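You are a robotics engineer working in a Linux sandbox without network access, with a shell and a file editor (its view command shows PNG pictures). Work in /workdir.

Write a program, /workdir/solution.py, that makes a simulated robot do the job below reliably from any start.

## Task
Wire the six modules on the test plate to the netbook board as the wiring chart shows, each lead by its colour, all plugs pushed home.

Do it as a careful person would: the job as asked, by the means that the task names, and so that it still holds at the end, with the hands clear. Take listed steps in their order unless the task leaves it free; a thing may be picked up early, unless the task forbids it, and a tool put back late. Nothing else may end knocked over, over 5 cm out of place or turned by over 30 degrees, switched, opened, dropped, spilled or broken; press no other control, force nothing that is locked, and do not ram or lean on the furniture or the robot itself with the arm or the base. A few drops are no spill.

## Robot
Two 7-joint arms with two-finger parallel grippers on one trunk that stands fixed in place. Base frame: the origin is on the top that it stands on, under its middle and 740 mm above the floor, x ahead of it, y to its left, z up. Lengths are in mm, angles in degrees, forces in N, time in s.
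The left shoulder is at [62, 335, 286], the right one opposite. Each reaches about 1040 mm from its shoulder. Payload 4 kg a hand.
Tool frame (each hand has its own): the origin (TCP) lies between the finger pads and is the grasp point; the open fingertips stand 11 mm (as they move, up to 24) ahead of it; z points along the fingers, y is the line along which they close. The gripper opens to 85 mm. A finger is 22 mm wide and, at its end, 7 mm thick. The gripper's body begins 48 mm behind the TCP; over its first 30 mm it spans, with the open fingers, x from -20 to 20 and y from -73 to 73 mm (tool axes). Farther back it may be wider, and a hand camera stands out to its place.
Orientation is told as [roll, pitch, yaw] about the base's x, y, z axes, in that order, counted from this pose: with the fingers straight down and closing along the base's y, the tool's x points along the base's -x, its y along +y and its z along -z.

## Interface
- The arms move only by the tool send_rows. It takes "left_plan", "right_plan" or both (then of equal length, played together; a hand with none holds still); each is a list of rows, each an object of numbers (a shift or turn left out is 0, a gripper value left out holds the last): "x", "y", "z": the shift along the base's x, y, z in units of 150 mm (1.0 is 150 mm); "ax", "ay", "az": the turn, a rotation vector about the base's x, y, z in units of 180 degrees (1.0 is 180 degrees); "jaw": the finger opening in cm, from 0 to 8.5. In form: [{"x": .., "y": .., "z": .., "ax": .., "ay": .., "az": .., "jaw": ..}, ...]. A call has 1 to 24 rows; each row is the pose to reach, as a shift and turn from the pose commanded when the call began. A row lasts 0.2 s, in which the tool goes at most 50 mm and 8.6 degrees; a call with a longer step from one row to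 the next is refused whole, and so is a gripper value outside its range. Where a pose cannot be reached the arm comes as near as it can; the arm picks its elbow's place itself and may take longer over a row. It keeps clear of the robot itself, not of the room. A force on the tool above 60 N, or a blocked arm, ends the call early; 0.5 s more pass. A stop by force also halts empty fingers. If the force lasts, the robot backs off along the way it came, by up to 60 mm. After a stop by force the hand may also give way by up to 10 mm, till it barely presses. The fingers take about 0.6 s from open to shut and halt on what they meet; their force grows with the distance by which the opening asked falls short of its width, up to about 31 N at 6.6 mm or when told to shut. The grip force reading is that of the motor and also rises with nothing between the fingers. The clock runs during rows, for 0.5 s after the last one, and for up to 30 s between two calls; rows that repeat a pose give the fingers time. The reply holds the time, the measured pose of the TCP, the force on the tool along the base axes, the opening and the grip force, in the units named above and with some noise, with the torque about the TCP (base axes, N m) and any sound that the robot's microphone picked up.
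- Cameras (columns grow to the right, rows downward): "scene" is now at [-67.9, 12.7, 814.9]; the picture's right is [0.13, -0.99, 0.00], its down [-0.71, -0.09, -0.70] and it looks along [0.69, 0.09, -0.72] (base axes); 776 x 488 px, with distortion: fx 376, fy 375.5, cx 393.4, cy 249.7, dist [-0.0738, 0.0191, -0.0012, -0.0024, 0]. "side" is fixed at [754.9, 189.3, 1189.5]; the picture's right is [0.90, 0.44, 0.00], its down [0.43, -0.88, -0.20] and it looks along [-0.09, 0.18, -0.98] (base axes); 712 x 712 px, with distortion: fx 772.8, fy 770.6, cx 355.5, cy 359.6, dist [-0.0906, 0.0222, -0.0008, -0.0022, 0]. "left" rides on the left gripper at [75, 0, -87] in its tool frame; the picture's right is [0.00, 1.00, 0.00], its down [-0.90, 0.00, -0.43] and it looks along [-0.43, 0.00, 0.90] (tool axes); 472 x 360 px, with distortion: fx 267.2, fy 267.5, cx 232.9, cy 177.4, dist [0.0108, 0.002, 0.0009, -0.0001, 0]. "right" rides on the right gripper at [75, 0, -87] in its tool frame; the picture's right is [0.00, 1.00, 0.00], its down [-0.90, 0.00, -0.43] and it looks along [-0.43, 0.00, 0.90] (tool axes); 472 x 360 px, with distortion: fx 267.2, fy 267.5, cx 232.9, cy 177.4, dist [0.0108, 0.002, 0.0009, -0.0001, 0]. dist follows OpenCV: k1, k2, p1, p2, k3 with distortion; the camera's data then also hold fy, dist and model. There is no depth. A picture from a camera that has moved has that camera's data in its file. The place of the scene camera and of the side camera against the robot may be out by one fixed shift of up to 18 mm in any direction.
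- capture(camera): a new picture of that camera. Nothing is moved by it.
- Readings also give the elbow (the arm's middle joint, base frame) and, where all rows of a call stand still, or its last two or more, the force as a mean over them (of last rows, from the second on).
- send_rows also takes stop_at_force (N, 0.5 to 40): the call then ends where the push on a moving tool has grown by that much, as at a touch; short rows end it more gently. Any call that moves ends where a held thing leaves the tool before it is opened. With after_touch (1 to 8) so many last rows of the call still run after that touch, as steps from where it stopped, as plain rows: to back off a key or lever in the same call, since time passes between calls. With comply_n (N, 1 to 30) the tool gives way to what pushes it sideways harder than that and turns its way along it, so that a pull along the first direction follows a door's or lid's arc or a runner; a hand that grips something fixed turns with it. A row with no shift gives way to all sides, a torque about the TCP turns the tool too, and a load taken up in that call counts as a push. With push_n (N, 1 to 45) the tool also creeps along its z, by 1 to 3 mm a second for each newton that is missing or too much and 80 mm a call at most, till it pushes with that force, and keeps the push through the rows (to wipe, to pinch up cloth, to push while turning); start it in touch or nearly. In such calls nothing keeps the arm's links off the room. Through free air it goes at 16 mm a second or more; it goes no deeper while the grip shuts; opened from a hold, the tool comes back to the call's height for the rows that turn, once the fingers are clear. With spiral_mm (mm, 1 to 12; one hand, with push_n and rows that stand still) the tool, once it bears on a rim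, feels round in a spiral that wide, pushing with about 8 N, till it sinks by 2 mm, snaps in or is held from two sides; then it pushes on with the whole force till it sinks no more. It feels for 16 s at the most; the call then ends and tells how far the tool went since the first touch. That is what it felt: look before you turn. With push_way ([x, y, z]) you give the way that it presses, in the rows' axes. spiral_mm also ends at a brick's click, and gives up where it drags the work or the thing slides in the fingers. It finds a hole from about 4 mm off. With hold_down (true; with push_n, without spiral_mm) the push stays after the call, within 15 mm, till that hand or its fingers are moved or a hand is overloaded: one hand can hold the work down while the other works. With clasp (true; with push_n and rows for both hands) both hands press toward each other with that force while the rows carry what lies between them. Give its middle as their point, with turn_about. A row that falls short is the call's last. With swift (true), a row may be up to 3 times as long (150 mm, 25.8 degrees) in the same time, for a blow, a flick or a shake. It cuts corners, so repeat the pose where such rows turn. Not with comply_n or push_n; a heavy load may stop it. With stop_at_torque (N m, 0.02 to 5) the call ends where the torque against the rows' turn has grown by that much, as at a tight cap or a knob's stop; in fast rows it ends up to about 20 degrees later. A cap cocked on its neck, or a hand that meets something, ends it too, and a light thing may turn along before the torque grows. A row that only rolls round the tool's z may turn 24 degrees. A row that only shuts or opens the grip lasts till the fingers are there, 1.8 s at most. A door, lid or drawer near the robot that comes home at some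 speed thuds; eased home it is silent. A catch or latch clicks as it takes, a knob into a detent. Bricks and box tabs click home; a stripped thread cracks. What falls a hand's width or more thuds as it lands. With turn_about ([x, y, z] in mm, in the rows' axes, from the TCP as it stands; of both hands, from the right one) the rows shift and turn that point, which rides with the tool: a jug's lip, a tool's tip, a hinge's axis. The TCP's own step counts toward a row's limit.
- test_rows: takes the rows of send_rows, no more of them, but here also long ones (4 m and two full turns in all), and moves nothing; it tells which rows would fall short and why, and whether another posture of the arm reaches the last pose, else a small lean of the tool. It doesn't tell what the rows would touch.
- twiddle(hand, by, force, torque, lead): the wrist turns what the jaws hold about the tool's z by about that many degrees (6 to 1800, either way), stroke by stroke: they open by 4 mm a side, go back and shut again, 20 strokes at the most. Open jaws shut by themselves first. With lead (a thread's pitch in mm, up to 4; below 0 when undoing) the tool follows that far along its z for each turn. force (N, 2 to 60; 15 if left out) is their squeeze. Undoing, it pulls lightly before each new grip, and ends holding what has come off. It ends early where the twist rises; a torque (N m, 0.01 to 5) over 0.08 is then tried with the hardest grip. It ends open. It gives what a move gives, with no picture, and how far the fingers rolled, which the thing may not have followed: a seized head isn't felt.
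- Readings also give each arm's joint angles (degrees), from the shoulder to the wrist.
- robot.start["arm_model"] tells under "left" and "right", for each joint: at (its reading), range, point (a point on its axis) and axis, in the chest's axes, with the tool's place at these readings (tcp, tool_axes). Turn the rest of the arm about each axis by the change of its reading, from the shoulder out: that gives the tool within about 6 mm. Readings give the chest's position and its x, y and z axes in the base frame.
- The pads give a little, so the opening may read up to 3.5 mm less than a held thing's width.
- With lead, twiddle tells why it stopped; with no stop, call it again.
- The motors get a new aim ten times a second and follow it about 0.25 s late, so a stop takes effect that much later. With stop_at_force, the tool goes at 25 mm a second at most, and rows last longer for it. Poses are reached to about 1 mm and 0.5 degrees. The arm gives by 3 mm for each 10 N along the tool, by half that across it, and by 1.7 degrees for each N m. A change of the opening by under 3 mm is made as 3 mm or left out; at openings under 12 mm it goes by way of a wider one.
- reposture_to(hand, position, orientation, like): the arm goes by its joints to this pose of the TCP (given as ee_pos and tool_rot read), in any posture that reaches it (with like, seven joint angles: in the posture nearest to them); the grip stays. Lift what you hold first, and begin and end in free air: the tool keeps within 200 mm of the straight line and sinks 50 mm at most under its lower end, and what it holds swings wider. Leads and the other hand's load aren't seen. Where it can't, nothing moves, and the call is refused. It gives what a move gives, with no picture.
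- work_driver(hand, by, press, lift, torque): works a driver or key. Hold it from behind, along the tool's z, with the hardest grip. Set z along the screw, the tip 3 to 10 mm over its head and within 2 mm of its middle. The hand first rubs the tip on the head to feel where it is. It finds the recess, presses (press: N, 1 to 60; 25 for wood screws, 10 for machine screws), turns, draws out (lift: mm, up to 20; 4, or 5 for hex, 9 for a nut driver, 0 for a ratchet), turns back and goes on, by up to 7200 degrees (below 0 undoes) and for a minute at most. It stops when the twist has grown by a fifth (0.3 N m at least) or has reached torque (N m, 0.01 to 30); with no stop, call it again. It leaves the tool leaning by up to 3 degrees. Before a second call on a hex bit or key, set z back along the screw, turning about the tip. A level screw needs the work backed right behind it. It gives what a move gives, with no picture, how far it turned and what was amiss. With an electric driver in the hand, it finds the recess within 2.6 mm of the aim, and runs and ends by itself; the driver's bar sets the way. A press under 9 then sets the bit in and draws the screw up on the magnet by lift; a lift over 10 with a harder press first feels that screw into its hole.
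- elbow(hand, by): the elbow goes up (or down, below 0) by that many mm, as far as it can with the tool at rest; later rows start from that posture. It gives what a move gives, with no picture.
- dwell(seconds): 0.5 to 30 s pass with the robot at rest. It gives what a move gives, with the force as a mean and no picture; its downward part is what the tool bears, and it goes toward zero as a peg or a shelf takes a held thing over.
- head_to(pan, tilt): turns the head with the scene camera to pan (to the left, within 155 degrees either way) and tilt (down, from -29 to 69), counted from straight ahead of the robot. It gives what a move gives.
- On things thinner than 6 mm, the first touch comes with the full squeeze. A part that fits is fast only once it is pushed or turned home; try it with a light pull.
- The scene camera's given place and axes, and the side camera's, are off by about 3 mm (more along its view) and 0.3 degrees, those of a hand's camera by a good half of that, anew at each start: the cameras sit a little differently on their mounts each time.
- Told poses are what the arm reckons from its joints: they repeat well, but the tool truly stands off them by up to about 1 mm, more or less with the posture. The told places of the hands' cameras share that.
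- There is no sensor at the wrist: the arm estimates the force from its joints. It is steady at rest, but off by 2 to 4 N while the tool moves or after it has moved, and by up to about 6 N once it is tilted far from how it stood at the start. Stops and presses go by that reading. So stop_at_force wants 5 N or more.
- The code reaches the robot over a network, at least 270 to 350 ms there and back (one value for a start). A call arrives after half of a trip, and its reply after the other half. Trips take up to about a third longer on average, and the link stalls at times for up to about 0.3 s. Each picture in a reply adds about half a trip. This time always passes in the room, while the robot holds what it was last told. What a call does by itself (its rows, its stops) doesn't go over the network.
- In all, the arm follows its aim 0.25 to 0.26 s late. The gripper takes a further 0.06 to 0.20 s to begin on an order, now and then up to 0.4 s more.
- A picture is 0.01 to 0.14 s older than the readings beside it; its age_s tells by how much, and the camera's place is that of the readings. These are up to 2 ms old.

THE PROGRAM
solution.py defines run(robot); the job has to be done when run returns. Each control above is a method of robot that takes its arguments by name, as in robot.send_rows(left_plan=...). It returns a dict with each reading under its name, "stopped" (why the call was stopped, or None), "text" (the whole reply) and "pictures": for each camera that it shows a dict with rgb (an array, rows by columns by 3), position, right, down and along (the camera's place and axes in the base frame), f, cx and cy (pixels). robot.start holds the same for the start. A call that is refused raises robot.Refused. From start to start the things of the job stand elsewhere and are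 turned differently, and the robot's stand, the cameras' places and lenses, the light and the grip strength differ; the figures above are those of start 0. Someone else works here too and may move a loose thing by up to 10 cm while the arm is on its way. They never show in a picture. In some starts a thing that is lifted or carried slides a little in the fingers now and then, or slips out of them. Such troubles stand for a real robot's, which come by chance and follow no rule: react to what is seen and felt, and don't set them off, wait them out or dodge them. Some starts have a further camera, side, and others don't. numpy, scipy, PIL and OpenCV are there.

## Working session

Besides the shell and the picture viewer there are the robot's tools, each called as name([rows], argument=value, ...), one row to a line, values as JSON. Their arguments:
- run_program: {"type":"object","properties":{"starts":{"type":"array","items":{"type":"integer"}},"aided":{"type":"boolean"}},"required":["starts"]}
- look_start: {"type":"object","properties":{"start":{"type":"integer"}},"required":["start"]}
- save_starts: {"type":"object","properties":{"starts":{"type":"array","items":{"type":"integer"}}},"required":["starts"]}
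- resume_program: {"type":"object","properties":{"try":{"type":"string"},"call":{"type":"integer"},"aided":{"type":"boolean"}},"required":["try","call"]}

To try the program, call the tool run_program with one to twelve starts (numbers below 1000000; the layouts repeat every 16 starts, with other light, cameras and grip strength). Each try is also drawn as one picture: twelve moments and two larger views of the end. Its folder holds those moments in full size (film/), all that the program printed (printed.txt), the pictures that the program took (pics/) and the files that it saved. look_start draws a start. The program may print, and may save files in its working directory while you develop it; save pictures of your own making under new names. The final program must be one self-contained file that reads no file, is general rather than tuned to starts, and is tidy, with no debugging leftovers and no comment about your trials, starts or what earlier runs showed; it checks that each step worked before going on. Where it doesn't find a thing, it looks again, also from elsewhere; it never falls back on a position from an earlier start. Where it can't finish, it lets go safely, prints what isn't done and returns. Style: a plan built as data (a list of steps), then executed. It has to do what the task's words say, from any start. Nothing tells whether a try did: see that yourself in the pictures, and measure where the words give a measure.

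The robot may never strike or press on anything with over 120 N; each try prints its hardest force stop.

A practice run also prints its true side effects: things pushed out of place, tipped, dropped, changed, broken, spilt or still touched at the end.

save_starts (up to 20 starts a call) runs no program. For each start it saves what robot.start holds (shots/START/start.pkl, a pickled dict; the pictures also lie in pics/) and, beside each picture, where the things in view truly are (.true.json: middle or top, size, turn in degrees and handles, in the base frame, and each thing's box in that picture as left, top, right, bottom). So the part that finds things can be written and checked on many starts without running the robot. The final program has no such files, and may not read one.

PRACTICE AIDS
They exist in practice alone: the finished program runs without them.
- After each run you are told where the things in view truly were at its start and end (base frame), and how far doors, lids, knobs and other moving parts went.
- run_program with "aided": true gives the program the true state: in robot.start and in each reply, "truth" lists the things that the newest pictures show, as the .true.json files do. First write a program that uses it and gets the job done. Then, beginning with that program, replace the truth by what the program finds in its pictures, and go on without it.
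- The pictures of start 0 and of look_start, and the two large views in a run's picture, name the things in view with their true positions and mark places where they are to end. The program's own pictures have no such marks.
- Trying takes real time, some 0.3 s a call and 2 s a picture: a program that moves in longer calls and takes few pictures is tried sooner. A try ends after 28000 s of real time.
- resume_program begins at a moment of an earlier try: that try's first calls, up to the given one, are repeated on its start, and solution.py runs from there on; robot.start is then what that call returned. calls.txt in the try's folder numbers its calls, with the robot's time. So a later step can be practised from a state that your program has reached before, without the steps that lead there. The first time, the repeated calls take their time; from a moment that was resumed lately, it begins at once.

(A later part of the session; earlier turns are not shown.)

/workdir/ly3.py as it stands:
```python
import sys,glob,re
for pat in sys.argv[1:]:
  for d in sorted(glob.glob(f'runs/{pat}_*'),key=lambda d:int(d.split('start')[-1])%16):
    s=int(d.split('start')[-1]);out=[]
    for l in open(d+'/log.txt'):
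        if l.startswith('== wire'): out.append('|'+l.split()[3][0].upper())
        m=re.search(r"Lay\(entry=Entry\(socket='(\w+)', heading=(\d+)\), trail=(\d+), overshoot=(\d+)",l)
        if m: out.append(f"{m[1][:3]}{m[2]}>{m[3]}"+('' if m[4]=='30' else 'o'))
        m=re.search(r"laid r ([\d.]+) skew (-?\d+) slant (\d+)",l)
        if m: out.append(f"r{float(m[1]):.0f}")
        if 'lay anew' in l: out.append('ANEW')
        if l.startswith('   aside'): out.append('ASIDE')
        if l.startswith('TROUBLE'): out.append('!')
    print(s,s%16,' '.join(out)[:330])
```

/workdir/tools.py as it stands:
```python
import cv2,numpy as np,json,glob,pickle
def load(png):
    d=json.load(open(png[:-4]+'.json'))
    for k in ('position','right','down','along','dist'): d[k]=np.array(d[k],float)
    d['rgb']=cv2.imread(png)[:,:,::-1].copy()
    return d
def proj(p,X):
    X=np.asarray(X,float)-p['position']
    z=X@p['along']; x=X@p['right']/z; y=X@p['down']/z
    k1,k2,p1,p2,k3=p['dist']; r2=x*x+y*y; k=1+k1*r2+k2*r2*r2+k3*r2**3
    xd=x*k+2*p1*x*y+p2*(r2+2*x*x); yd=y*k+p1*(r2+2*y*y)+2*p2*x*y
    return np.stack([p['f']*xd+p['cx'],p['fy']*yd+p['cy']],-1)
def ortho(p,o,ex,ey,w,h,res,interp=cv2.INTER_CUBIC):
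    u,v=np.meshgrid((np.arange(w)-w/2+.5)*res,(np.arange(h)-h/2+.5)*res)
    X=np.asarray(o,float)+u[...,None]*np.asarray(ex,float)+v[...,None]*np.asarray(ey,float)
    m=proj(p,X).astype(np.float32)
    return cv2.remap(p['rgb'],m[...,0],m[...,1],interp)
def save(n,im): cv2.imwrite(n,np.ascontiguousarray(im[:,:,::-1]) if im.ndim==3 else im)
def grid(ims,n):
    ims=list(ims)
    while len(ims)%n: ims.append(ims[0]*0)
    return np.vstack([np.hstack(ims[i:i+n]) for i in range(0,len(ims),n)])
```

run_program(starts=[298,299,300,301,302,303,304,305,306,307,308,309])

```text
start 298: the program ran to its end; ended at 2536 s after 1216 calls; force stops 0; side effects: none; picture: runs/035_start298/film.png
truly, at the start (base frame, mm): white lead middle [827.0, 568.0, 2.0]; white plug middle [918.0, 473.0, 5.0], turned 44.0 degrees; white plug middle [735.0, 662.0, 5.0], turned 44.0 degrees; green lead middle [333.0, 262.0, 2.0]; green plug middle [429.0, 168.0, 6.0], turned 46.0 degrees; green plug middle [237.0, 355.0, 6.0], turned 46.0 degrees; blue lead middle [772.0, 565.0, 2.0]; blue plug middle [865.0, 472.0, 5.0], turned 45.0 degrees; blue plug middle [679.0, 657.0, 5.0], turned 45.0 degrees; yellow lead middle [467.0, 261.0, 2.0]; yellow plug middle [569.0, 177.0, 6.0], turned 51.0 degrees; yellow plug middle [365.0, 345.0, 6.0], turned 51.0 degrees; orange lead middle [443.0, 232.0, 2.0]; orange plug middle [540.0, 144.0, 5.0], turned 48.0 degrees; orange plug middle [345.0, 319.0, 5.0], turned 48.0 degrees; red lead middle [753.0, 674.0, 2.0]
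truly, at the end (base frame, mm): white lead middle [575.0, 376.0, 73.0]; white plug middle [647.0, 417.0, 38.0], turned -137.0 degrees; white plug middle [502.0, 373.0, 39.0], turned 45.0 degrees; green lead middle [221.0, 299.0, 12.0]; green plug middle [194.0, 347.0, 7.0], turned 96.0 degrees; green plug middle [277.0, 205.0, 7.0], turned -174.0 degrees; blue lead middle [608.0, 303.0, 65.0]; blue plug middle [602.0, 371.0, 38.0], turned -136.0 degrees; blue plug middle [605.0, 273.0, 38.0], turned 44.0 degrees; yellow lead middle [601.0, 449.0, 79.0]; yellow plug middle [561.0, 413.0, 37.0], turned 105.0 degrees; yellow plug middle [644.0, 516.0, 37.0], turned 74.0 degrees; orange lead middle [696.0, 399.0, 58.0]; orange plug middle [688.0, 376.0, 38.0], turned -135.0 degrees; orange plug middle [695.0, 465.0, 38.0], turned 45.0 degrees; red lead middle [676.0, 442.0, 78.0]
END 10 624:the lead had to be laid elsewhere first | 947:the plug does not go home | 976:what was seen is not shaped like a plug | 1025:the plug is not in the fingers | 1054:what was seen is not shaped like a plug | 1094:stopped in row 4 (left hand): the held t | 1202:the free end had to be laid out

start 299: the program ran to its end; ended at 1331 s after 633 calls; force stops 0; side effects: none; picture: runs/035_start299/film.png
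truly, at the start (base frame, mm): white lead middle [821.0, 557.0, 2.0]; white plug middle [913.0, 463.0, 5.0], turned 45.0 degrees; white plug middle [729.0, 651.0, 5.0], turned 45.0 degrees; green lead middle [388.0, 273.0, 2.0]; green plug middle [463.0, 162.0, 6.0], turned 34.0 degrees; green plug middle [312.0, 384.0, 6.0], turned 34.0 degrees; blue lead middle [766.0, 550.0, 2.0]; blue plug middle [859.0, 457.0, 5.0], turned 45.0 degrees; blue plug middle [673.0, 642.0, 5.0], turned 45.0 degrees; yellow lead middle [454.0, 289.0, 2.0]; yellow plug middle [546.0, 195.0, 6.0], turned 45.0 degrees; yellow plug middle [361.0, 382.0, 6.0], turned 44.0 degrees; orange lead middle [460.0, 209.0, 2.0]; orange plug middle [543.0, 106.0, 5.0], turned 39.0 degrees; orange plug middle [377.0, 310.0, 5.0], turned 39.0 degrees; red lead middle [827.0, 600.0, 2.0]
truly, at the end (base frame, mm): white lead middle [579.0, 371.0, 78.0]; white plug middle [646.0, 416.0, 39.0], turned -135.0 degrees; white plug middle [503.0, 374.0, 38.0], turned 45.0 degrees; green lead middle [601.0, 315.0, 54.0]; green plug middle [554.0, 323.0, 35.0], turned -46.0 degrees; green plug middle [643.0, 330.0, 35.0], turned -16.0 degrees; blue lead middle [592.0, 307.0, 60.0]; blue plug middle [602.0, 371.0, 38.0], turned 45.0 degrees; blue plug middle [605.0, 273.0, 38.0], turned 44.0 degrees; yellow lead middle [613.0, 443.0, 74.0]; yellow plug middle [561.0, 413.0, 38.0], turned 104.0 degrees; yellow plug middle [644.0, 516.0, 37.0], turned 75.0 degrees; orange lead middle [697.0, 400.0, 57.0]; orange plug middle [695.0, 465.0, 38.0], turned -137.0 degrees; orange plug middle [688.0, 376.0, 38.0], turned 45.0 degrees; red lead middle [674.0, 437.0, 72.0]
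END 12 1121:the arm fell short | 1164:the arm fell short | 1252:the free end had to be laid out anew

start 300: the program ran to its end; ended at 1155 s after 538 calls; force stops 0; side effects: none; picture: runs/035_start300/film.png
truly, at the start (base frame, mm): white lead middle [815.0, 584.0, 2.0]; white plug middle [915.0, 497.0, 5.0], turned 49.0 degrees; white plug middle [716.0, 670.0, 5.0], turned 49.0 degrees; green lead middle [382.0, 192.0, 2.0]; green plug middle [489.0, 111.0, 6.0], turned 53.0 degrees; green plug middle [275.0, 272.0, 6.0], turned 53.0 degrees; blue lead middle [770.0, 552.0, 2.0]; blue plug middle [856.0, 453.0, 5.0], turned 41.0 degrees; blue plug middle [684.0, 652.0, 5.0], turned 41.0 degrees; yellow lead middle [390.0, 312.0, 2.0]; yellow plug middle [499.0, 237.0, 6.0], turned 55.0 degrees; yellow plug middle [282.0, 387.0, 6.0], turned 55.0 degrees; orange lead middle [492.0, 218.0, 2.0]; orange plug middle [609.0, 158.0, 5.0], turned 63.0 degrees; orange plug middle [375.0, 277.0, 5.0], turned 63.0 degrees; red lead middle [863.0, 627.0, 2.0]
truly, at the end (base frame, mm): white lead middle [552.0, 391.0, 58.0]; white plug middle [646.0, 416.0, 39.0], turned -135.0 degrees; white plug middle [502.0, 374.0, 38.0], turned 45.0 degrees; green lead middle [601.0, 319.0, 53.0]; green plug middle [554.0, 323.0, 36.0], turned -45.0 degrees; green plug middle [643.0, 330.0, 35.0], turned -15.0 degrees; blue lead middle [587.0, 308.0, 64.0]; blue plug middle [602.0, 371.0, 38.0], turned 45.0 degrees; blue plug middle [605.0, 272.0, 38.0], turned 45.0 degrees; yellow lead middle [602.0, 448.0, 79.0]; yellow plug middle [561.0, 412.0, 37.0], turned 106.0 degrees; yellow plug middle [644.0, 516.0, 37.0], turned 75.0 degrees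; orange lead middle [697.0, 400.0, 58.0]; orange plug middle [695.0, 465.0, 38.0], turned -137.0 degrees; orange plug middle [688.0, 376.0, 38.0], turned 45.0 degrees; red lead middle [677.0, 442.0, 77.0]
END 12

start 301: the program ran to its end; ended at 1115 s after 516 calls; force stops 0; side effects: none; picture: runs/035_start301/film.png
truly, at the start (base frame, mm): white lead middle [797.0, 620.0, 2.0]; white plug middle [872.0, 511.0, 5.0], turned 35.0 degrees; white plug middle [723.0, 728.0, 5.0], turned 35.0 degrees; green lead middle [337.0, 238.0, 2.0]; green plug middle [436.0, 148.0, 6.0], turned 48.0 degrees; green plug middle [238.0, 328.0, 6.0], turned 48.0 degrees; blue lead middle [708.0, 638.0, 2.0]; blue plug middle [779.0, 527.0, 5.0], turned 33.0 degrees; blue plug middle [636.0, 748.0, 5.0], turned 33.0 degrees; yellow lead middle [399.0, 270.0, 2.0]; yellow plug middle [513.0, 203.0, 6.0], turned 60.0 degrees; yellow plug middle [285.0, 337.0, 6.0], turned 60.0 degrees; orange lead middle [419.0, 208.0, 2.0]; orange plug middle [528.0, 134.0, 5.0], turned 56.0 degrees; orange plug middle [310.0, 282.0, 5.0], turned 56.0 degrees; red lead middle [766.0, 691.0, 2.0]
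truly, at the end (base frame, mm): white lead middle [573.0, 387.0, 78.0]; white plug middle [647.0, 417.0, 38.0], turned -136.0 degrees; white plug middle [503.0, 374.0, 38.0], turned 44.0 degrees; green lead middle [601.0, 315.0, 55.0]; green plug middle [554.0, 323.0, 35.0], turned -45.0 degrees; green plug middle [643.0, 330.0, 35.0], turned -15.0 degrees; blue lead middle [595.0, 306.0, 59.0]; blue plug middle [605.0, 272.0, 38.0], turned -135.0 degrees; blue plug middle [602.0, 371.0, 38.0], turned -134.0 degrees; yellow lead middle [600.0, 449.0, 79.0]; yellow plug middle [561.0, 412.0, 39.0], turned 105.0 degrees; yellow plug middle [644.0, 515.0, 38.0], turned 75.0 degrees; orange lead middle [697.0, 401.0, 57.0]; orange plug middle [695.0, 464.0, 38.0], turned -136.0 degrees; orange plug middle [689.0, 376.0, 39.0], turned 45.0 degrees; red lead middle [676.0, 442.0, 77.0]
END 12

start 302: the program ran to its end; ended at 1159 s after 532 calls; force stops 0; side effects: none; picture: runs/035_start302/film.png
truly, at the start (base frame, mm): white lead middle [812.0, 572.0, 2.0]; white plug middle [908.0, 482.0, 5.0], turned 47.0 degrees; white plug middle [715.0, 662.0, 5.0], turned 47.0 degrees; green lead middle [405.0, 165.0, 2.0]; green plug middle [508.0, 79.0, 6.0], turned 50.0 degrees; green plug middle [302.0, 251.0, 6.0], turned 50.0 degrees; blue lead middle [690.0, 640.0, 2.0]; blue plug middle [795.0, 560.0, 5.0], turned 53.0 degrees; blue plug middle [585.0, 720.0, 5.0], turned 53.0 degrees; yellow lead middle [471.0, 253.0, 2.0]; yellow plug middle [569.0, 166.0, 6.0], turned 49.0 degrees; yellow plug middle [372.0, 340.0, 6.0], turned 48.0 degrees; orange lead middle [454.0, 196.0, 2.0]; orange plug middle [539.0, 96.0, 5.0], turned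 41.0 degrees; orange plug middle [368.0, 296.0, 5.0], turned 41.0 degrees; red lead middle [797.0, 663.0, 2.0]
truly, at the end (base frame, mm): white lead middle [586.0, 378.0, 82.0]; white plug middle [647.0, 416.0, 38.0], turned -134.0 degrees; white plug middle [503.0, 374.0, 38.0], turned 45.0 degrees; green lead middle [594.0, 307.0, 70.0]; green plug middle [643.0, 330.0, 36.0], turned 15.0 degrees; green plug middle [554.0, 323.0, 35.0], turned -14.0 degrees; blue lead middle [597.0, 305.0, 57.0]; blue plug middle [605.0, 272.0, 38.0], turned -135.0 degrees; blue plug middle [602.0, 372.0, 38.0], turned -135.0 degrees; yellow lead middle [609.0, 444.0, 74.0]; yellow plug middle [561.0, 412.0, 37.0], turned 105.0 degrees; yellow plug middle [644.0, 515.0, 37.0], turned 75.0 degrees; orange lead middle [696.0, 399.0, 58.0]; orange plug middle [688.0, 375.0, 38.0], turned -135.0 degrees; orange plug middle [695.0, 464.0, 38.0], turned 45.0 degrees; red lead middle [677.0, 444.0, 75.0]
END 12

start 303: the program ran to its end; ended at 1112 s after 523 calls; force stops 0; side effects: none; picture: runs/035_start303/film.png
truly, at the start (base frame, mm): white lead middle [800.0, 583.0, 2.0]; white plug middle [884.0, 482.0, 5.0], turned 37.0 degrees; white plug middle [721.0, 687.0, 5.0], turned 32.0 degrees; green lead middle [387.0, 228.0, 2.0]; green plug middle [482.0, 134.0, 6.0], turned 42.0 degrees; green plug middle [289.0, 319.0, 6.0], turned 44.0 degrees; blue lead middle [737.0, 544.0, 2.0]; blue plug middle [840.0, 462.0, 5.0], turned 52.0 degrees; blue plug middle [633.0, 625.0, 5.0], turned 52.0 degrees; yellow lead middle [447.0, 280.0, 2.0]; yellow plug middle [527.0, 176.0, 6.0], turned 38.0 degrees; yellow plug middle [366.0, 383.0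, 6.0], turned 38.0 degrees; orange lead middle [429.0, 182.0, 4.0]; orange plug middle [509.0, 78.0, 5.0], turned 39.0 degrees; orange plug middle [350.0, 287.0, 5.0], turned 37.0 degrees; red lead middle [801.0, 636.0, 3.0]
truly, at the end (base frame, mm): white lead middle [576.0, 386.0, 81.0]; white plug middle [647.0, 417.0, 38.0], turned -135.0 degrees; white plug middle [503.0, 374.0, 38.0], turned 45.0 degrees; green lead middle [600.0, 319.0, 53.0]; green plug middle [554.0, 323.0, 36.0], turned -45.0 degrees; green plug middle [643.0, 330.0, 35.0], turned -15.0 degrees; blue lead middle [541.0, 355.0, 53.0]; blue plug middle [463.0, 341.0, 16.0], turned -153.0 degrees; blue plug middle [601.0, 371.0, 38.0], turned 45.0 degrees; yellow lead middle [611.0, 443.0, 76.0]; yellow plug middle [561.0, 412.0, 38.0], turned 105.0 degrees; yellow plug middle [644.0, 516.0, 37.0], turned 75.0 degrees; orange lead middle [697.0, 400.0, 58.0]; orange plug middle [695.0, 465.0, 38.0], turned -136.0 degrees; orange plug middle [689.0, 376.0, 39.0], turned 45.0 degrees; red lead middle [679.0, 446.0, 76.0]
END 12

start 304: the program ran to its end; ended at 1180 s after 555 calls; force stops 0; side effects: none; picture: runs/035_start304/film.png
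truly, at the start (base frame, mm): white lead middle [824.0, 570.0, 2.0]; white plug middle [904.0, 465.0, 5.0], turned 37.0 degrees; white plug middle [744.0, 674.0, 5.0], turned 37.0 degrees; green lead middle [368.0, 275.0, 2.0]; green plug middle [442.0, 163.0, 6.0], turned 33.0 degrees; green plug middle [295.0, 387.0, 6.0], turned 32.0 degrees; blue lead middle [754.0, 578.0, 2.0]; blue plug middle [854.0, 494.0, 5.0], turned 50.0 degrees; blue plug middle [653.0, 662.0, 5.0], turned 50.0 degrees; yellow lead middle [464.0, 286.0, 2.0]; yellow plug middle [539.0, 178.0, 6.0], turned 35.0 degrees; yellow plug middle [389.0, 394.0, 6.0], turned 35.0 degrees; orange lead middle [423.0, 181.0, 3.0]; orange plug middle [480.0, 63.0, 5.0], turned 28.0 degrees; orange plug middle [380.0, 305.0, 5.0], turned 14.0 degrees; red lead middle [790.0, 663.0, 2.0]
truly, at the end (base frame, mm): white lead middle [578.0, 382.0, 82.0]; white plug middle [647.0, 417.0, 38.0], turned -136.0 degrees; white plug middle [503.0, 374.0, 38.0], turned 45.0 degrees; green lead middle [601.0, 316.0, 54.0]; green plug middle [554.0, 323.0, 35.0], turned -45.0 degrees; green plug middle [643.0, 330.0, 35.0], turned -15.0 degrees; blue lead middle [592.0, 305.0, 58.0]; blue plug middle [602.0, 371.0, 38.0], turned 46.0 degrees; blue plug middle [604.0, 272.0, 39.0], turned 45.0 degrees; yellow lead middle [603.0, 448.0, 80.0]; yellow plug middle [644.0, 515.0, 38.0], turned -90.0 degrees; yellow plug middle [561.0, 413.0, 37.0], turned -75.0 degrees; orange lead middle [703.0, 404.0, 55.0]; orange plug middle [688.0, 376.0, 38.0], turned -135.0 degrees; orange plug middle [695.0, 465.0, 38.0], turned 45.0 degrees; red lead middle [677.0, 441.0, 76.0]
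END 12

start 305: the program ran to its end; ended at 1141 s after 540 calls; force stops 0; side effects: none; picture: runs/035_start305/film.png
truly, at the start (base frame, mm): white lead middle [830.0, 602.0, 2.0]; white plug middle [899.0, 490.0, 5.0], turned 32.0 degrees; white plug middle [760.0, 714.0, 5.0], turned 32.0 degrees; green lead middle [368.0, 246.0, 2.0]; green plug middle [470.0, 159.0, 6.0], turned 50.0 degrees; green plug middle [265.0, 332.0, 6.0], turned 50.0 degrees; blue lead middle [774.0, 559.0, 2.0]; blue plug middle [868.0, 467.0, 5.0], turned 46.0 degrees; blue plug middle [680.0, 650.0, 5.0], turned 46.0 degrees; yellow lead middle [489.0, 249.0, 2.0]; yellow plug middle [578.0, 152.0, 6.0], turned 43.0 degrees; yellow plug middle [399.0, 346.0, 6.0], turned 43.0 degrees; orange lead middle [406.0, 256.0, 2.0]; orange plug middle [505.0, 169.0, 5.0], turned 49.0 degrees; orange plug middle [306.0, 342.0, 5.0], turned 49.0 degrees; red lead middle [730.0, 660.0, 2.0]
truly, at the end (base frame, mm): white lead middle [582.0, 374.0, 75.0]; white plug middle [647.0, 417.0, 38.0], turned -135.0 degrees; white plug middle [503.0, 374.0, 38.0], turned 45.0 degrees; green lead middle [617.0, 325.0, 59.0]; green plug middle [643.0, 330.0, 37.0], turned 16.0 degrees; green plug middle [554.0, 323.0, 35.0], turned 1.0 degrees; blue lead middle [597.0, 305.0, 56.0]; blue plug middle [602.0, 371.0, 38.0], turned 46.0 degrees; blue plug middle [604.0, 272.0, 38.0], turned 45.0 degrees; yellow lead middle [596.0, 450.0, 70.0]; yellow plug middle [644.0, 515.0, 37.0], turned -90.0 degrees; yellow plug middle [561.0, 412.0, 38.0], turned -76.0 degrees; orange lead middle [696.0, 399.0, 58.0]; orange plug middle [688.0, 375.0, 38.0], turned -135.0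 degrees; orange plug middle [695.0, 464.0, 38.0], turned 44.0 degrees; red lead middle [678.0, 442.0, 77.0]
END 12

start 306: the program ran to its end; ended at 2248 s after 1063 calls; force stops 0; side effects: none; picture: runs/035_start306/film.png
truly, at the start (base frame, mm): white lead middle [817.0, 571.0, 2.0]; white plug middle [917.0, 486.0, 5.0], turned 50.0 degrees; white plug middle [716.0, 656.0, 5.0], turned 50.0 degrees; green lead middle [330.0, 245.0, 2.0]; green plug middle [423.0, 148.0, 6.0], turned 44.0 degrees; green plug middle [237.0, 341.0, 6.0], turned 43.0 degrees; blue lead middle [732.0, 568.0, 2.0]; blue plug middle [843.0, 497.0, 5.0], turned 58.0 degrees; blue plug middle [621.0, 638.0, 5.0], turned 58.0 degrees; yellow lead middle [395.0, 295.0, 2.0]; yellow plug middle [505.0, 222.0, 6.0], turned 57.0 degrees; yellow plug middle [284.0, 367.0, 6.0], turned 57.0 degrees; orange lead middle [406.0, 225.0, 2.0]; orange plug middle [514.0, 151.0, 5.0], turned 57.0 degrees; orange plug middle [303.0, 307.0, 5.0], turned 48.0 degrees; red lead middle [840.0, 633.0, 2.0]
truly, at the end (base frame, mm): white lead middle [577.0, 389.0, 62.0]; white plug middle [647.0, 417.0, 38.0], turned -136.0 degrees; white plug middle [504.0, 374.0, 38.0], turned -136.0 degrees; green lead middle [589.0, 287.0, 76.0]; green plug middle [554.0, 323.0, 35.0], turned -48.0 degrees; green plug middle [643.0, 330.0, 35.0], turned 11.0 degrees; blue lead middle [624.0, 316.0, 61.0]; blue plug middle [604.0, 273.0, 38.0], turned -135.0 degrees; blue plug middle [602.0, 371.0, 38.0], turned 45.0 degrees; yellow lead middle [609.0, 444.0, 74.0]; yellow plug middle [561.0, 412.0, 37.0], turned 105.0 degrees; yellow plug middle [644.0, 515.0, 38.0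], turned 75.0 degrees; orange lead middle [699.0, 401.0, 58.0]; orange plug middle [688.0, 376.0, 38.0], turned -135.0 degrees; orange plug middle [695.0, 465.0, 38.0], turned 44.0 degrees; red lead middle [679.0, 446.0, 75.0]
END 12 423:the plug is not in the fingers | 474:the plug is not where it was seen | 528:the plug is not where it was seen | 708:the plug is not where it was seen | 792:the free end had to be laid out anew | 836:the plug is not in the fingers | 886:the plug is not in the fingers | 963:the free end ha

start 307: the program ran to its end; ended at 1121 s after 525 calls; force stops 0; side effects: none; picture: runs/035_start307/film.png
truly, at the start (base frame, mm): white lead middle [801.0, 580.0, 2.0]; white plug middle [895.0, 488.0, 5.0], turned 46.0 degrees; white plug middle [707.0, 672.0, 5.0], turned 46.0 degrees; green lead middle [383.0, 184.0, 2.0]; green plug middle [474.0, 86.0, 6.0], turned 43.0 degrees; green plug middle [292.0, 282.0, 6.0], turned 43.0 degrees; blue lead middle [710.0, 602.0, 2.0]; blue plug middle [796.0, 502.0, 5.0], turned 41.0 degrees; blue plug middle [624.0, 701.0, 5.0], turned 41.0 degrees; yellow lead middle [433.0, 273.0, 3.0]; yellow plug middle [527.0, 180.0, 6.0], turned 45.0 degrees; yellow plug middle [339.0, 365.0, 6.0], turned 45.0 degrees; orange lead middle [470.0, 225.0, 2.0]; orange plug middle [581.0, 154.0, 5.0], turned 58.0 degrees; orange plug middle [359.0, 295.0, 5.0], turned 58.0 degrees; red lead middle [849.0, 651.0, 2.0]
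truly, at the end (base frame, mm): white lead middle [573.0, 387.0, 79.0]; white plug middle [647.0, 417.0, 38.0], turned -136.0 degrees; white plug middle [503.0, 374.0, 38.0], turned 45.0 degrees; green lead middle [601.0, 315.0, 54.0]; green plug middle [554.0, 323.0, 35.0], turned -45.0 degrees; green plug middle [643.0, 330.0, 36.0], turned -15.0 degrees; blue lead middle [594.0, 306.0, 59.0]; blue plug middle [605.0, 272.0, 38.0], turned -135.0 degrees; blue plug middle [602.0, 371.0, 38.0], turned -134.0 degrees; yellow lead middle [609.0, 443.0, 78.0]; yellow plug middle [561.0, 412.0, 37.0], turned 105.0 degrees; yellow plug middle [644.0, 515.0, 39.0], turned 75.0 degrees; orange lead middle [697.0, 399.0, 58.0]; orange plug middle [688.0, 376.0, 38.0], turned -135.0 degrees; orange plug middle [695.0, 464.0, 38.0], turned 44.0 degrees; red lead middle [677.0, 442.0, 77.0]
END 12

start 308: the program ran to its end; ended at 1217 s after 561 calls; force stops 0; side effects: none; picture: runs/035_start308/film.png
truly, at the start (base frame, mm): white lead middle [829.0, 557.0, 2.0]; white plug middle [925.0, 467.0, 5.0], turned 47.0 degrees; white plug middle [733.0, 646.0, 5.0], turned 47.0 degrees; green lead middle [366.0, 258.0, 2.0]; green plug middle [455.0, 158.0, 6.0], turned 41.0 degrees; green plug middle [276.0, 358.0, 6.0], turned 42.0 degrees; blue lead middle [735.0, 569.0, 2.0]; blue plug middle [848.0, 503.0, 5.0], turned 60.0 degrees; blue plug middle [621.0, 635.0, 5.0], turned 60.0 degrees; yellow lead middle [467.0, 276.0, 2.0]; yellow plug middle [544.0, 169.0, 6.0], turned 36.0 degrees; yellow plug middle [390.0, 382.0, 6.0], turned 36.0 degrees; orange lead middle [407.0, 183.0, 3.0]; orange plug middle [485.0, 77.0, 5.0],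 turned 42.0 degrees; orange plug middle [339.0, 295.0, 6.0], turned 32.0 degrees; red lead middle [845.0, 639.0, 2.0]
truly, at the end (base frame, mm): white lead middle [552.0, 391.0, 51.0]; white plug middle [646.0, 416.0, 39.0], turned -135.0 degrees; white plug middle [503.0, 373.0, 40.0], turned 44.0 degrees; green lead middle [601.0, 319.0, 53.0]; green plug middle [554.0, 323.0, 36.0], turned -45.0 degrees; green plug middle [643.0, 330.0, 36.0], turned -16.0 degrees; blue lead middle [587.0, 308.0, 64.0]; blue plug middle [602.0, 371.0, 38.0], turned 46.0 degrees; blue plug middle [604.0, 273.0, 38.0], turned 45.0 degrees; yellow lead middle [602.0, 448.0, 80.0]; yellow plug middle [644.0, 515.0, 38.0], turned -91.0 degrees; yellow plug middle [561.0, 413.0, 37.0], turned -75.0 degrees; orange lead middle [696.0, 400.0, 58.0]; orange plug middle [688.0, 376.0, 38.0], turned -135.0 degrees; orange plug middle [695.0, 464.0, 38.0], turned 44.0 degrees; red lead middle [676.0, 441.0, 77.0]
END 12

start 309: the program ran to its end; ended at 1121 s after 522 calls; force stops 0; side effects: none; picture: runs/035_start309/film.png
truly, at the start (base frame, mm): white lead middle [836.0, 573.0, 2.0]; white plug middle [929.0, 479.0, 5.0], turned 45.0 degrees; white plug middle [743.0, 666.0, 5.0], turned 45.0 degrees; green lead middle [340.0, 259.0, 2.0]; green plug middle [447.0, 178.0, 6.0], turned 53.0 degrees; green plug middle [233.0, 339.0, 6.0], turned 53.0 degrees; blue lead middle [748.0, 598.0, 2.0]; blue plug middle [826.0, 492.0, 5.0], turned 37.0 degrees; blue plug middle [669.0, 703.0, 5.0], turned 37.0 degrees; yellow lead middle [468.0, 255.0, 2.0]; yellow plug middle [562.0, 162.0, 6.0], turned 45.0 degrees; yellow plug middle [374.0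, 347.0, 6.0], turned 45.0 degrees; orange lead middle [431.0, 217.0, 2.0]; orange plug middle [529.0, 129.0, 5.0], turned 48.0 degrees; orange plug middle [333.0, 305.0, 5.0], turned 48.0 degrees; red lead middle [785.0, 656.0, 2.0]
truly, at the end (base frame, mm): white lead middle [581.0, 376.0, 85.0]; white plug middle [647.0, 417.0, 38.0], turned -136.0 degrees; white plug middle [503.0, 374.0, 38.0], turned 46.0 degrees; green lead middle [601.0, 318.0, 53.0]; green plug middle [554.0, 323.0, 35.0], turned -45.0 degrees; green plug middle [643.0, 330.0, 35.0], turned -15.0 degrees; blue lead middle [610.0, 311.0, 51.0]; blue plug middle [602.0, 371.0, 38.0], turned -136.0 degrees; blue plug middle [605.0, 272.0, 38.0], turned 45.0 degrees; yellow lead middle [600.0, 450.0, 78.0]; yellow plug middle [561.0, 413.0, 37.0], turned 105.0 degrees; yellow plug middle [644.0, 516.0, 38.0], turned 75.0 degrees; orange lead middle [697.0, 400.0, 57.0]; orange plug middle [688.0, 376.0, 38.0], turned -135.0 degrees; orange plug middle [695.0, 465.0, 38.0], turned 44.0 degrees; red lead middle [677.0, 441.0, 77.0]
END 12
```

```bash
cd /workdir
cat /tmp/s1.txt /tmp/s2.txt | cut -c1-160; cut -c1-230 runs/035_start303/log.txt | grep -v "^   at " | head -70
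```

```text
14 ok 472s cpu 507 ['bwogry'] 
12 ok 468s cpu 595 ['bwogry'] 
0 ok 467s cpu 608 ['obwgry'] 
2 ok 473s cpu 390 ['obwgry'] 
4 ok 462s cpu 284 ['obwgry'] 
6 FAIL Trouble('no plug of the lead is seen where it can be gripped') first_end:1491 < one:55 < <module>:73 chart [-69. 234.   8.] == red== red
8 FAIL Trouble('no clear way') move:1180 < move:73 < travel:1188 < view_from:9 chart [-80. 232.  11.] == white    Lay(entry=Entry(socket='D', heading=270), trai
10 ok 530s cpu 197 ['obwgry', 'bwogry', 'bwogry', 'green'] 
1 ok 463s cpu 478 ['obwgry'] 
3 ok 471s cpu 299 ['obwgry'] 
5 ok 479s cpu 717 ['obwgry'] 
7 ok 483s cpu 499 ['obwgry'] 
9 ok 482s cpu 258 ['obwgry'] 
11 ok 483s cpu 227 ['bwogry'] 
13 ok 470s cpu 192 ['obwgry'] 
15 ok 483s cpu 174 ['obwgry'] 
== find the plate 0.0
== read the chart 6.8
== measure the sockets 22.6
[-33.5  242.     4.25]
FRAME [624.44 393.69  -0.28] [ 0.03 -0.01 45.05] [ 0.85 -0.16  1.07 -0.18  0.4  -0.06]
== look the bench over 47.8
== wire the orange lead 60.6
   fit orange [-304.8 -137.     6.6] [-96.2   1.7   0.3] 0.039
   grip skew 0 slant 50
    Lay(entry=Entry(socket='DRIVE', heading=270), trail=310, overshoot=30)
   push -3.6/1 -1.2/2 0.9/3 2.6/4 2.9/8 3.8/9 4.8/12 5.8/14 8.5/12 9.8/14 [-1.  1. 14.] [100.2   0.1] True True
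   fit orange [ 192.4 -157.6    5. ] [-30.9   4.6   1.4] 0.038
   laid r 183.0 skew 0 slant 38 Entry(socket='F', heading=270)
   push -3.7/1 -1.4/1 0.5/2 1.9/2 2.8/5 3.8/6 4.7/8 7.5/8 [ 1. -3.  8.] [ 32.  -58.7] True True
== wire the blue lead 230.3
   fit blue [169.9 151.9   5.5] [96.5  1.4 -5.9] 0.028
   grip skew -20 slant 50
    Lay(entry=Entry(socket='C', heading=270), trail=230, overshoot=30)
   push -3.5/2 -1.2/3 -0.2/5 0.5/8 0.9/9 2.0/12 2.9/14 3.0/17 7.2/15 [ 0. -3. 15.] [-31.6   0.4] True True
   fit blue [ -96.1 -154.1    9.8] [-151.     2.7   89.8] 0.062
   laid r 167.0 skew 0 slant 44 Entry(socket='TOUCHPAD', heading=0)
   push -3.3/0 -0.6/1 1.2/2 2.6/5 2.8/7 4.0/11 5.3/14 8.3/12 [ 2. -1. 12.] [-99.3 -72.1] True True
== wire the white lead 358.1
   fit white [ 246.1 -116.9    6. ] [-98.2  -4.7   5.6] 0.062
   grip skew 20 slant 32
    Lay(entry=Entry(socket='D', heading=270), trail=230, overshoot=30)
   push -3.2/1 -1.5/3 -1.0/7 -0.6/10 0.9/11 1.3/14 5.0/10 [-0. -0. 10.] [32.2 -0.4] True True
   fit white [ -72.  -150.5    5.7] [-153.1    6.     6.7] 0.108
   laid r 183.0 skew 0 slant 44 Entry(socket='CAMERA', heading=270)
t=466.5 [ -60.2 -141.7   51.9] h27 l-46 e[-1.9  1.8 -3.9] f[-0.  2. -2.] g31.2 q567[-51  99 127] sw11  heard: pop
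   push -10.9/0 -8.7/-1 -6.8/3 -6.8/8 -6.8/11 -6.8/17 [-1.  1. 17.] [-99.4  71.5] False False
   push -7.2/5 -7.3/11 -7.3/15 [-1.  1. 15.] [-100.8   72.4] False False
   push -1.7/9 -1.6/14 -1.5/18 -1.4/22 1.7/24 [-3. -0. 24.] [-99.1  70.5] True True
== wire the green lead 533.1
t=543.4 [-30.1  -0.6 260.6] h225 l0 e[-0.1 -0.6  0.6] f[1. 1. 0.] g26.8 q567[-28  83 -66] sw31  heard: thud
   fit green [-290.   176.4    6.3] [89.2  2.  -0.8] 0.082
   grip skew 0 slant 32
    Lay(entry=Entry(socket='E', heading=210), trail=215, overshoot=30)
   push -3.4/1 -1.0/2 0.3/2 0.3/6 5.2/4 6.3/6 7.3/7 7.4/11 7.4/14 8.1/16 9.0/18 9.9/20 14.3/17 [-1.  1. 17.] [-32.5 -58.6] True True
   fit green [-199.6 -165.4    6.5] [-144.1    3.     1.9] 0.114
   laid r 199.0 skew 0 slant 50 Entry(socket='SPEAKER', heading=0)
   push -4.5/1 -1.9/1 0.8/0 2.5/3 3.8/5 6.2/4 7.7/9 8.5/14 8.9/15 12.1/14 [ 1. -0. 14.] [-99.5   0.2] True True
== wire the red lead 717.4
   fit red [305.6 174.    6. ] [56.3  7.4 -4.8] 0.071
   grip skew -10 slant 32
    Lay(entry=Entry(socket='CHARGER', heading=30), trail=35, overshoot=30)
   push -4.0/-1 -1.3/-0 0.6/1 0.6/5 0.6/7 3.5/7 3.6/11 4.4/12 4.6/13 5.1/16 5.6/20 5.9/23 6.2/24 10.2/22 [ 0.  0. 22.] [101.9 -71.5] True True
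   fit red [262.9  38.5   6.7] [36.6  0.8 -2.9] 0.06
   laid r 197.0 skew 0 slant 44 Entry(socket='B', heading=225)
   push -3.3/0 -1.0/2 0.7/3 2.4/3 3.6/6 4.8/7 5.5/9 8.8/9 [1. 0. 9.] [32. 58.] True True
== wire the yellow lead 933.6
   fit yellow [-191.2  171.1    7.1] [82.8 -0.5 -1.2] 0.073
   grip skew 10 slant 32
    Lay(entry=Entry(socket='FAN', heading=300), trail=0, overshoot=30)
   push -3.6/3 -1.0/1 0.6/3 3.3/5 3.7/6 4.7/7 5.4/11 7.6/10 9.4/12 [-1. -0. 12.] [100.4  71.5] True True
   fit yellow [254.2  22.4   6.2] [27.6 -4.  -2.1] 0.05
   laid r 162.0 skew 0 slant 44 Entry(socket='A', heading=240)
   push -3.6/2 -1.0/1 1.1/1 3.0/4 4.1/6 5.0/9 6.0/12 7.6/12 10.2/12 [ 2.  1. 12.] [-32.   57.8] True True
== look the plugs over 1094.8
```

View /workdir/runs/035_start303/film.png

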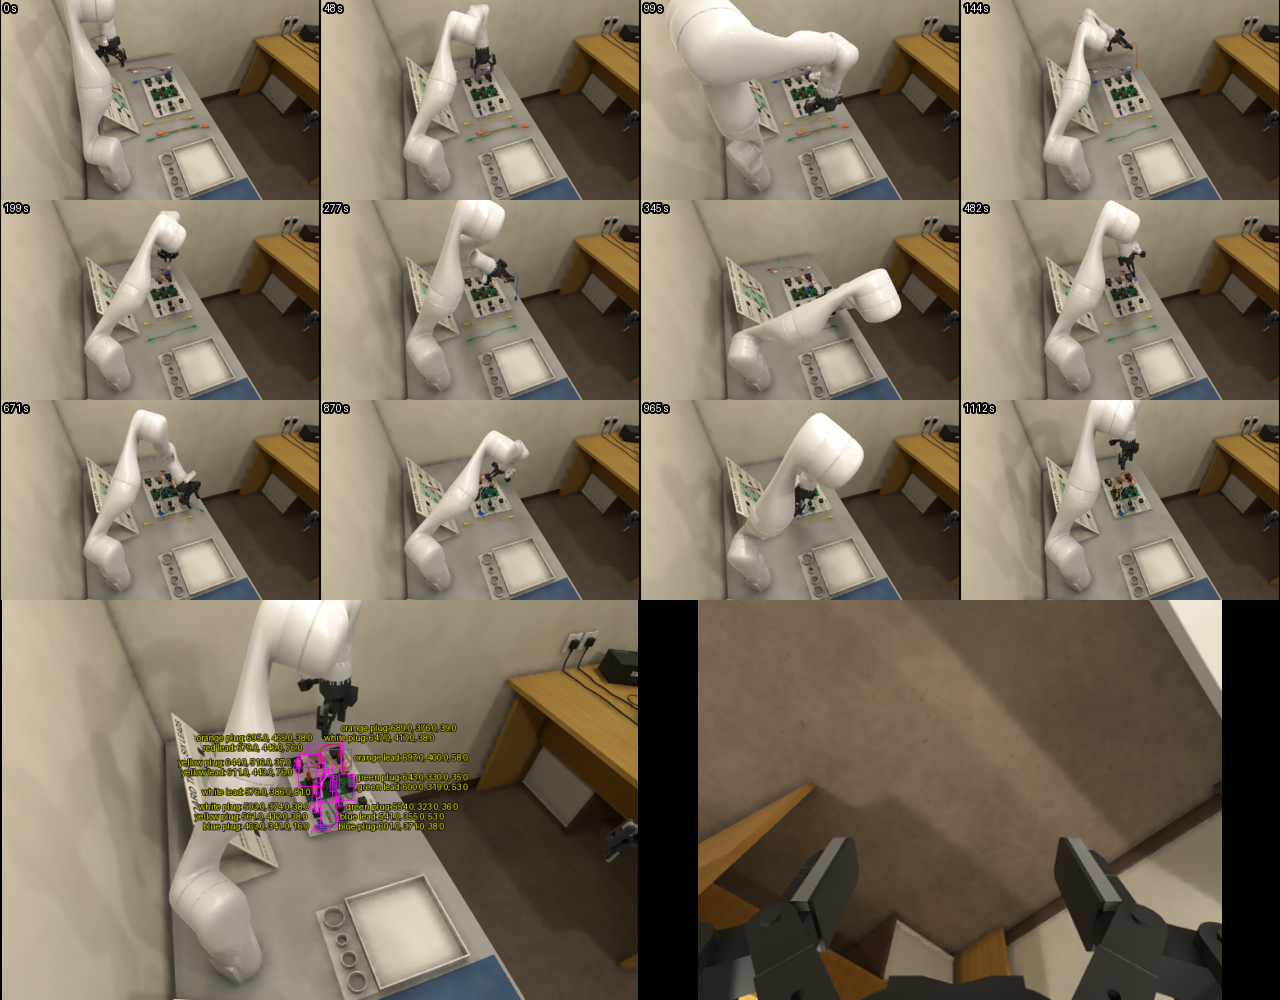

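```bash
cd /workdir && cat at.py; python3 at.py 3 1.0 035_start303:425:470 035_start303:1090:1115
```

```text
import sys
from tools import *
# at.py cols scale RUN:t0:t1 ... -> v/a.png (pictures taken between robot times)
def pics(run,t0,t1):
    d=glob.glob(f'runs/{run}*')[0];ts=[float(l.split()[1]) for l in open(d+'/calls.txt') if 'capture' in l]
    fs=sorted(glob.glob(d+'/pics/*.png'),key=lambda f:int(f.split('/')[-1].split('_')[0]));fs=[f for f in fs if '/000_' not in f]
    return [(t,f) for t,f in zip(ts,fs) if t0<=t<=t1]
if __name__=='__main__':
    n,sc=int(sys.argv[1]),float(sys.argv[2]);ims=[]
    for a in sys.argv[3:]:
        run,t0,t1=a.split(':')
        for t,f in pics(run,float(t0),float(t1)):
            im=cv2.resize(cv2.imread(f),(int(472*sc),int(360*sc)),interpolation=cv2.INTER_AREA if sc<1 else cv2.INTER_CUBIC)
            cv2.putText(im,f"{run.split('start')[-1]} t{t:.0f} #{f.split('/')[-1][:-9]}",(4,14),0,.5,(255,0,255),2);ims.append(im)
    cv2.imwrite('v/a.png',grid(ims,n));print(len(ims))
5
```

View /workdir/v/a.png

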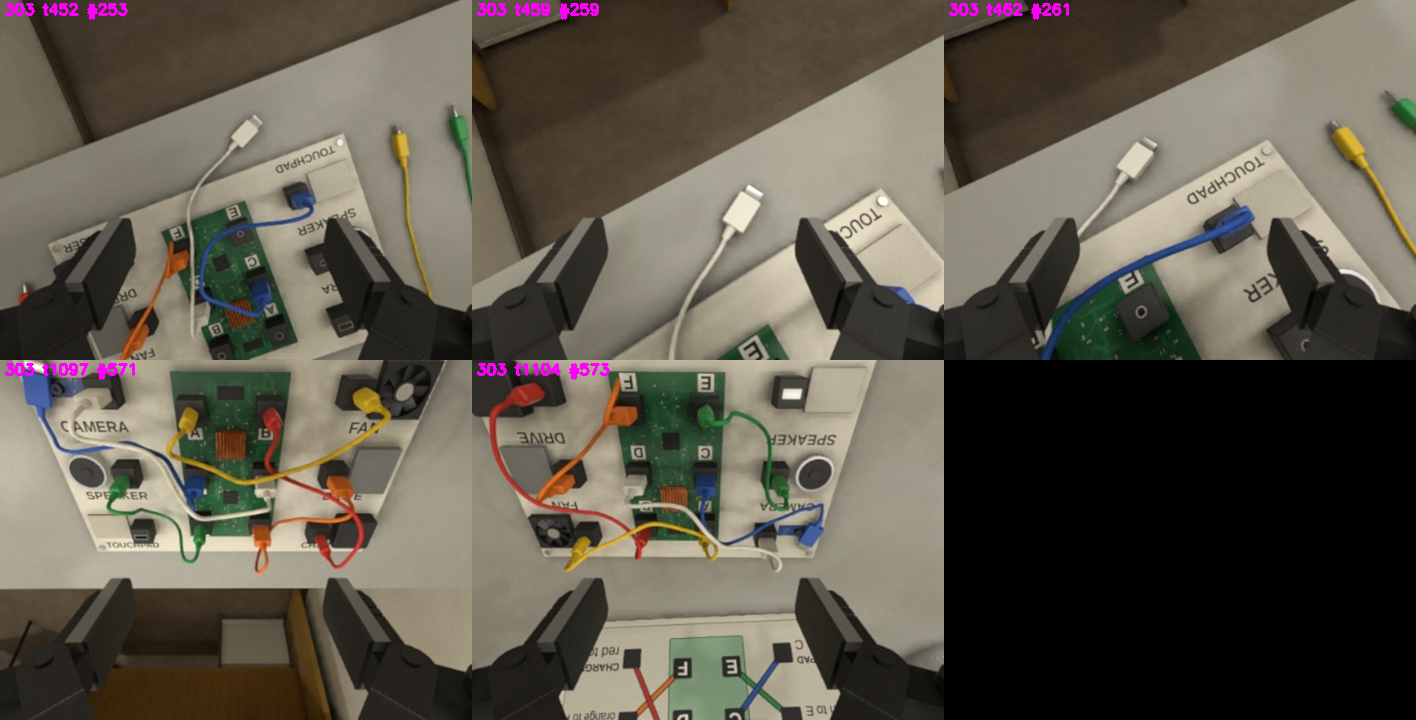

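```bash
cd /workdir && cut -c1-200 runs/035_start298/log.txt | grep -v "^   at " | sed -n '/wire the green/,$p' | grep -v "^Trying" | sed -e 's/^   push .* \(\S* \S* \S* \S* \S*\) \[/   push ..\1 [/' | head -75
```

```text
== wire the green lead 532.1
   fit green [-298.4  -13.4    5.8] [-88.6   2.1   4.7] 0.097
   grip skew -10 slant 65
    None
   aside Pose(place=array([-300.        ,   89.38777606,   29.60018777]), heading=270, lean=-25)
TROUBLE 623.9 first_end < wire < carry_out [-300.   89.   80.] 270 -25 gap 24.8
   fit green [-299.    99.2    8.5] [91.1  9.3 -2.5] 0.081
   grip skew 0 slant 32
    Lay(entry=Entry(socket='SPEAKER', heading=225), trail=215, overshoot=30)
   push ..5.2/41 [-1.  2. 41.] [-99.6   0.4] True False
   push ..13.4/18 [ 0. -1. 18.] [-100.6   -1. ] True True
   fit green [-264.5 -107.2    4.2] [-151.8   13.     0.9] 0.069
   laid r 196.0 skew 0 slant 38 Entry(socket='E', heading=60)
   push ..1.6/16 [-1.  1. 16.] [-31.1 -57.8] False False
   push ..1.6/14 [-1.  0. 14.] [-29.8 -59.2] False False
   push ..1.0/13 1.0/15 [-0. -1. 15.] [-31.6 -57.3] False False
   push ..2.2/16 [-1.  1. 16.] [-30.1 -60.3] False False
   push ..0.8/16 [-1.  1. 16.] [-31.9 -55.1] False False
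   push ..14.6/40 [-1.  1. 40.] [-34.4 -67.7] True False
   push ..16.9/38 [-0.  1. 38.] [-27.  -50.5] True False
   push ..6.7/39 [-1.  1. 39.] [-29.1 -56.2] True False
TROUBLE 946.9 insert < second_end < wire < carry_out [ -62. -111.  120.] 60 39 gap 20.9
   fit green [ -74.1 -103.3   15.9] [112.8   0.7 -28.2] 0.355
TROUBLE 976.4 measure < second_end < wire < carry_out [-92. -99.  95.] 125 -25 gap 85.3
   lay anew
TROUBLE 1025.3 check_hold < close_on < unplug < lay_anew < second_end < wire [-100.   18.   59.] 270 32 gap 15.5
   fit green [ -70.  -108.1   29.7] [122.   10.3 -38.4] 0.409
TROUBLE 1053.7 measure < second_end < wire < carry_out [ -81. -123.  111.] 130 -25 gap 85.3
   lay anew
t=1094.4 [-118.6    4.3   59.5] h-15 l32 e[0. 0. 0.] f[-2. -2.  1.] g10.8 q567[ 13  -5 119] sw23 stopped in row 4 (left hand): the held thing left the tool; the commanded pose is now the measured one 
TROUBLE 1094.4 halt < go < go < close_on < unplug < lay_anew [-119.    4.   60.] -15 32 gap 10.8
   lay anew
t=1145.9 [-116.8    4.5  103.7] h-15 l32 e[ 0.4 -0.1  0.1] f[-1.  0.  0.] g10.8 q567[ 16   3 119] sw21  heard: pop
    Lay(entry=Entry(socket='E', heading=210), trail=215, overshoot=30)
t=1154.5 [-117.2    0.3  267. ] h-13 l-3 e[0. 0. 0.] f[ 1.  0. -0.] g10.4 q567[ -5  78 150] sw3 stopped in row 6 (left hand): the held thing left the tool; the commanded pose is now the measured one s
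   aside Pose(place=array([-340.        ,  243.31773379,   25.2465914 ]), heading=270, lean=-58)
TROUBLE 1202.5 second_end < wire < carry_out [-340.  243.   75.] 270 -58 gap 24.8
TROUBLE 1264.2 first_end < wire < carry_out [ 68.  37. 204.] 225 -20 gap 85.3
== wire the red lead 1269.1
   fit red [318.  -16.    5.6] [-75.9   4.1   5.5] 0.078
   grip skew 20 slant 38
    Lay(entry=Entry(socket='CHARGER', heading=30), trail=30, overshoot=30)
   push ..8.2/16 [ 2. -1. 16.] [100.3 -72. ] True True
   fit red [264.8  32.1   7.5] [25.6  1.9 -0.7] 0.066
   laid r 195.0 skew 0 slant 44 Entry(socket='B', heading=225)
   push ..8.7/15 [-0.  0. 15.] [32.  58.1] True True
== wire the yellow lead 1466.1
   fit yellow [-217.5  144.9    7. ] [94.7 -0.1 -1.3] 0.077
   grip skew 0 slant 38
    Lay(entry=Entry(socket='FAN', heading=300), trail=0, overshoot=30)
   push ..10.8/20 [ 3. -1. 20.] [100.4  71.5] True True
   fit yellow [254.2  21.6   6.5] [27.  -1.2 -2.1] 0.05
   laid r 162.0 skew 0 slant 44 Entry(socket='A', heading=240)
   push ..6.3/21 10.2/21 [-1. -0. 21.] [-32.5  57.3] True True
== look the plugs over 1624.5
== wire the orange lead 1633.1
== wire the blue lead 1633.1
== wire the white lead 1633.1
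== wire the green lead 1633.1
TROUBLE 1687.3 first_end < wire < carry_out [ 45.  45. 196.] 225 -20 gap 85.3
TROUBLE 1740.9 first_end < wire < carry_out [ 41.  69. 204.] 225 -20 gap 85.3
TROUBLE 1792.2 first_end < wire < carry_out [ 23.  37. 204.] 225 -20 gap 85.3
TROUBLE 1848.3 first_end < wire < carry_out [ 57.  24. 204.] 225 -20 gap 85.3
TROUBLE 1898.9 first_end < wire < carry_out [ 64.  61. 204.] 225 -20 gap 85.3
TROUBLE 1960.9 measure < first_end < wire < carry_out [-24. 142. 111.] 38 -25 gap 85.3
TROUBLE 2020.6 first_end < wire < carry_out [ 33.  24. 204.] 225 -20 gap 85.3
TROUBLE 2077.8 first_end < wire < carry_out [ 68.  37. 204.] 225 -20 gap 85.3
== wire the red lead 2082.7
== wire the yellow lead 2082.7
== look the plugs over 2082.7
== wire the orange lead 2091.5
== wire the blue lead 2091.5
== wire the white lead 2091.5
== wire the green lead 2091.5
TROUBLE 2147.9 first_end < wire < carry_out [ 45.  45. 196.] 225 -20 gap 85.3
```

```bash
cd /workdir && python3 ly3.py 035 | cut -c1-260
```

```text
304 0 |O DRI270>305 r193 |B C90>65 r190 |W D270>230 r202 |G E210>215 r198 |R CHA30>35 r193 |Y FAN315>5 r165
305 1 |B C90>55 r183 |W D270>305 r187 |O DRI270>310 r185 |G SPE225>205 r190 |R CHA30>30 r194 |Y FAN315>5 r167
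306 2 |O DRI270>310 r194 |B C90>65 ! ! ! C90>65 ! ANEW C90>50 ! r153 ! r150 ! ANEW ASIDE ! |W D270>230 r186 |G E240>210 r187 |R CHA30>35 r196 |Y FAN300>0 r162 |O |W |G |R |Y |B ! ! ! ! ! C270>310 r147
307 3 |O DRI270>310 r186 |B C90>65 r182 |W D270>230 r185 |G E210>215 r196 |R CHA30>35 r198 |Y FAN300>0 r160
308 4 |O DRI270>310 r182 |B C90>70 r193 |W D270>230 r174 |G E210>215 r197 |R CHA30>35 r194 |Y FAN315>5 r166
309 5 |B C270>310 r181 |W D270>305 r187 |O DRI270>310 r185 |G E210>215 r197 |R CHA30>35 r195 |Y FAN300>0 r161
298 10 |B C270>310 r183 |W D270>310 r184 |O DRI270>310 r181 |G ASIDE ! SPE225>215 r196 ! ! ANEW ! ! ANEW ! ANEW E210>215 ASIDE ! ! |R CHA30>30 r195 |Y FAN300>0 r162 |O |B |W |G ! ! ! ! ! ! ! ! |R |Y |O |B |W |G ! ! ! ! ! ! ! ! |R |Y
299 11 |B C90>50 r183 |W D270>305 r183 |O DRI270>310 r184 |G E210>215 r198 |R CHA30>35 r196 |Y FAN300>0 r162 ! r165 ! ANEW FAN300>335 ! r179
300 12 |B C90>65 r191 |W D270>230 r181 |O DRI270>310 r184 |G E210>215 r197 |R CHA30>35 r195 |Y FAN300>0 r161
301 13 |O DRI270>310 r186 |B C90>65 r181 |W D270>230 r186 |G E210>215 r197 |R CHA30>35 r197 |Y FAN300>0 r160
302 14 |B C90>50 r171 |W D270>305 r182 |O DRI270>310 r183 |G SPE210>215 r197 |R CHA30>30 r199 |Y FAN300>0 r161
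303 15 |O DRI270>310 r183 |B C270>230 r167 |W D270>230 r183 |G E210>215 r199 |R CHA30>35 r197 |Y FAN300>0 r162
```

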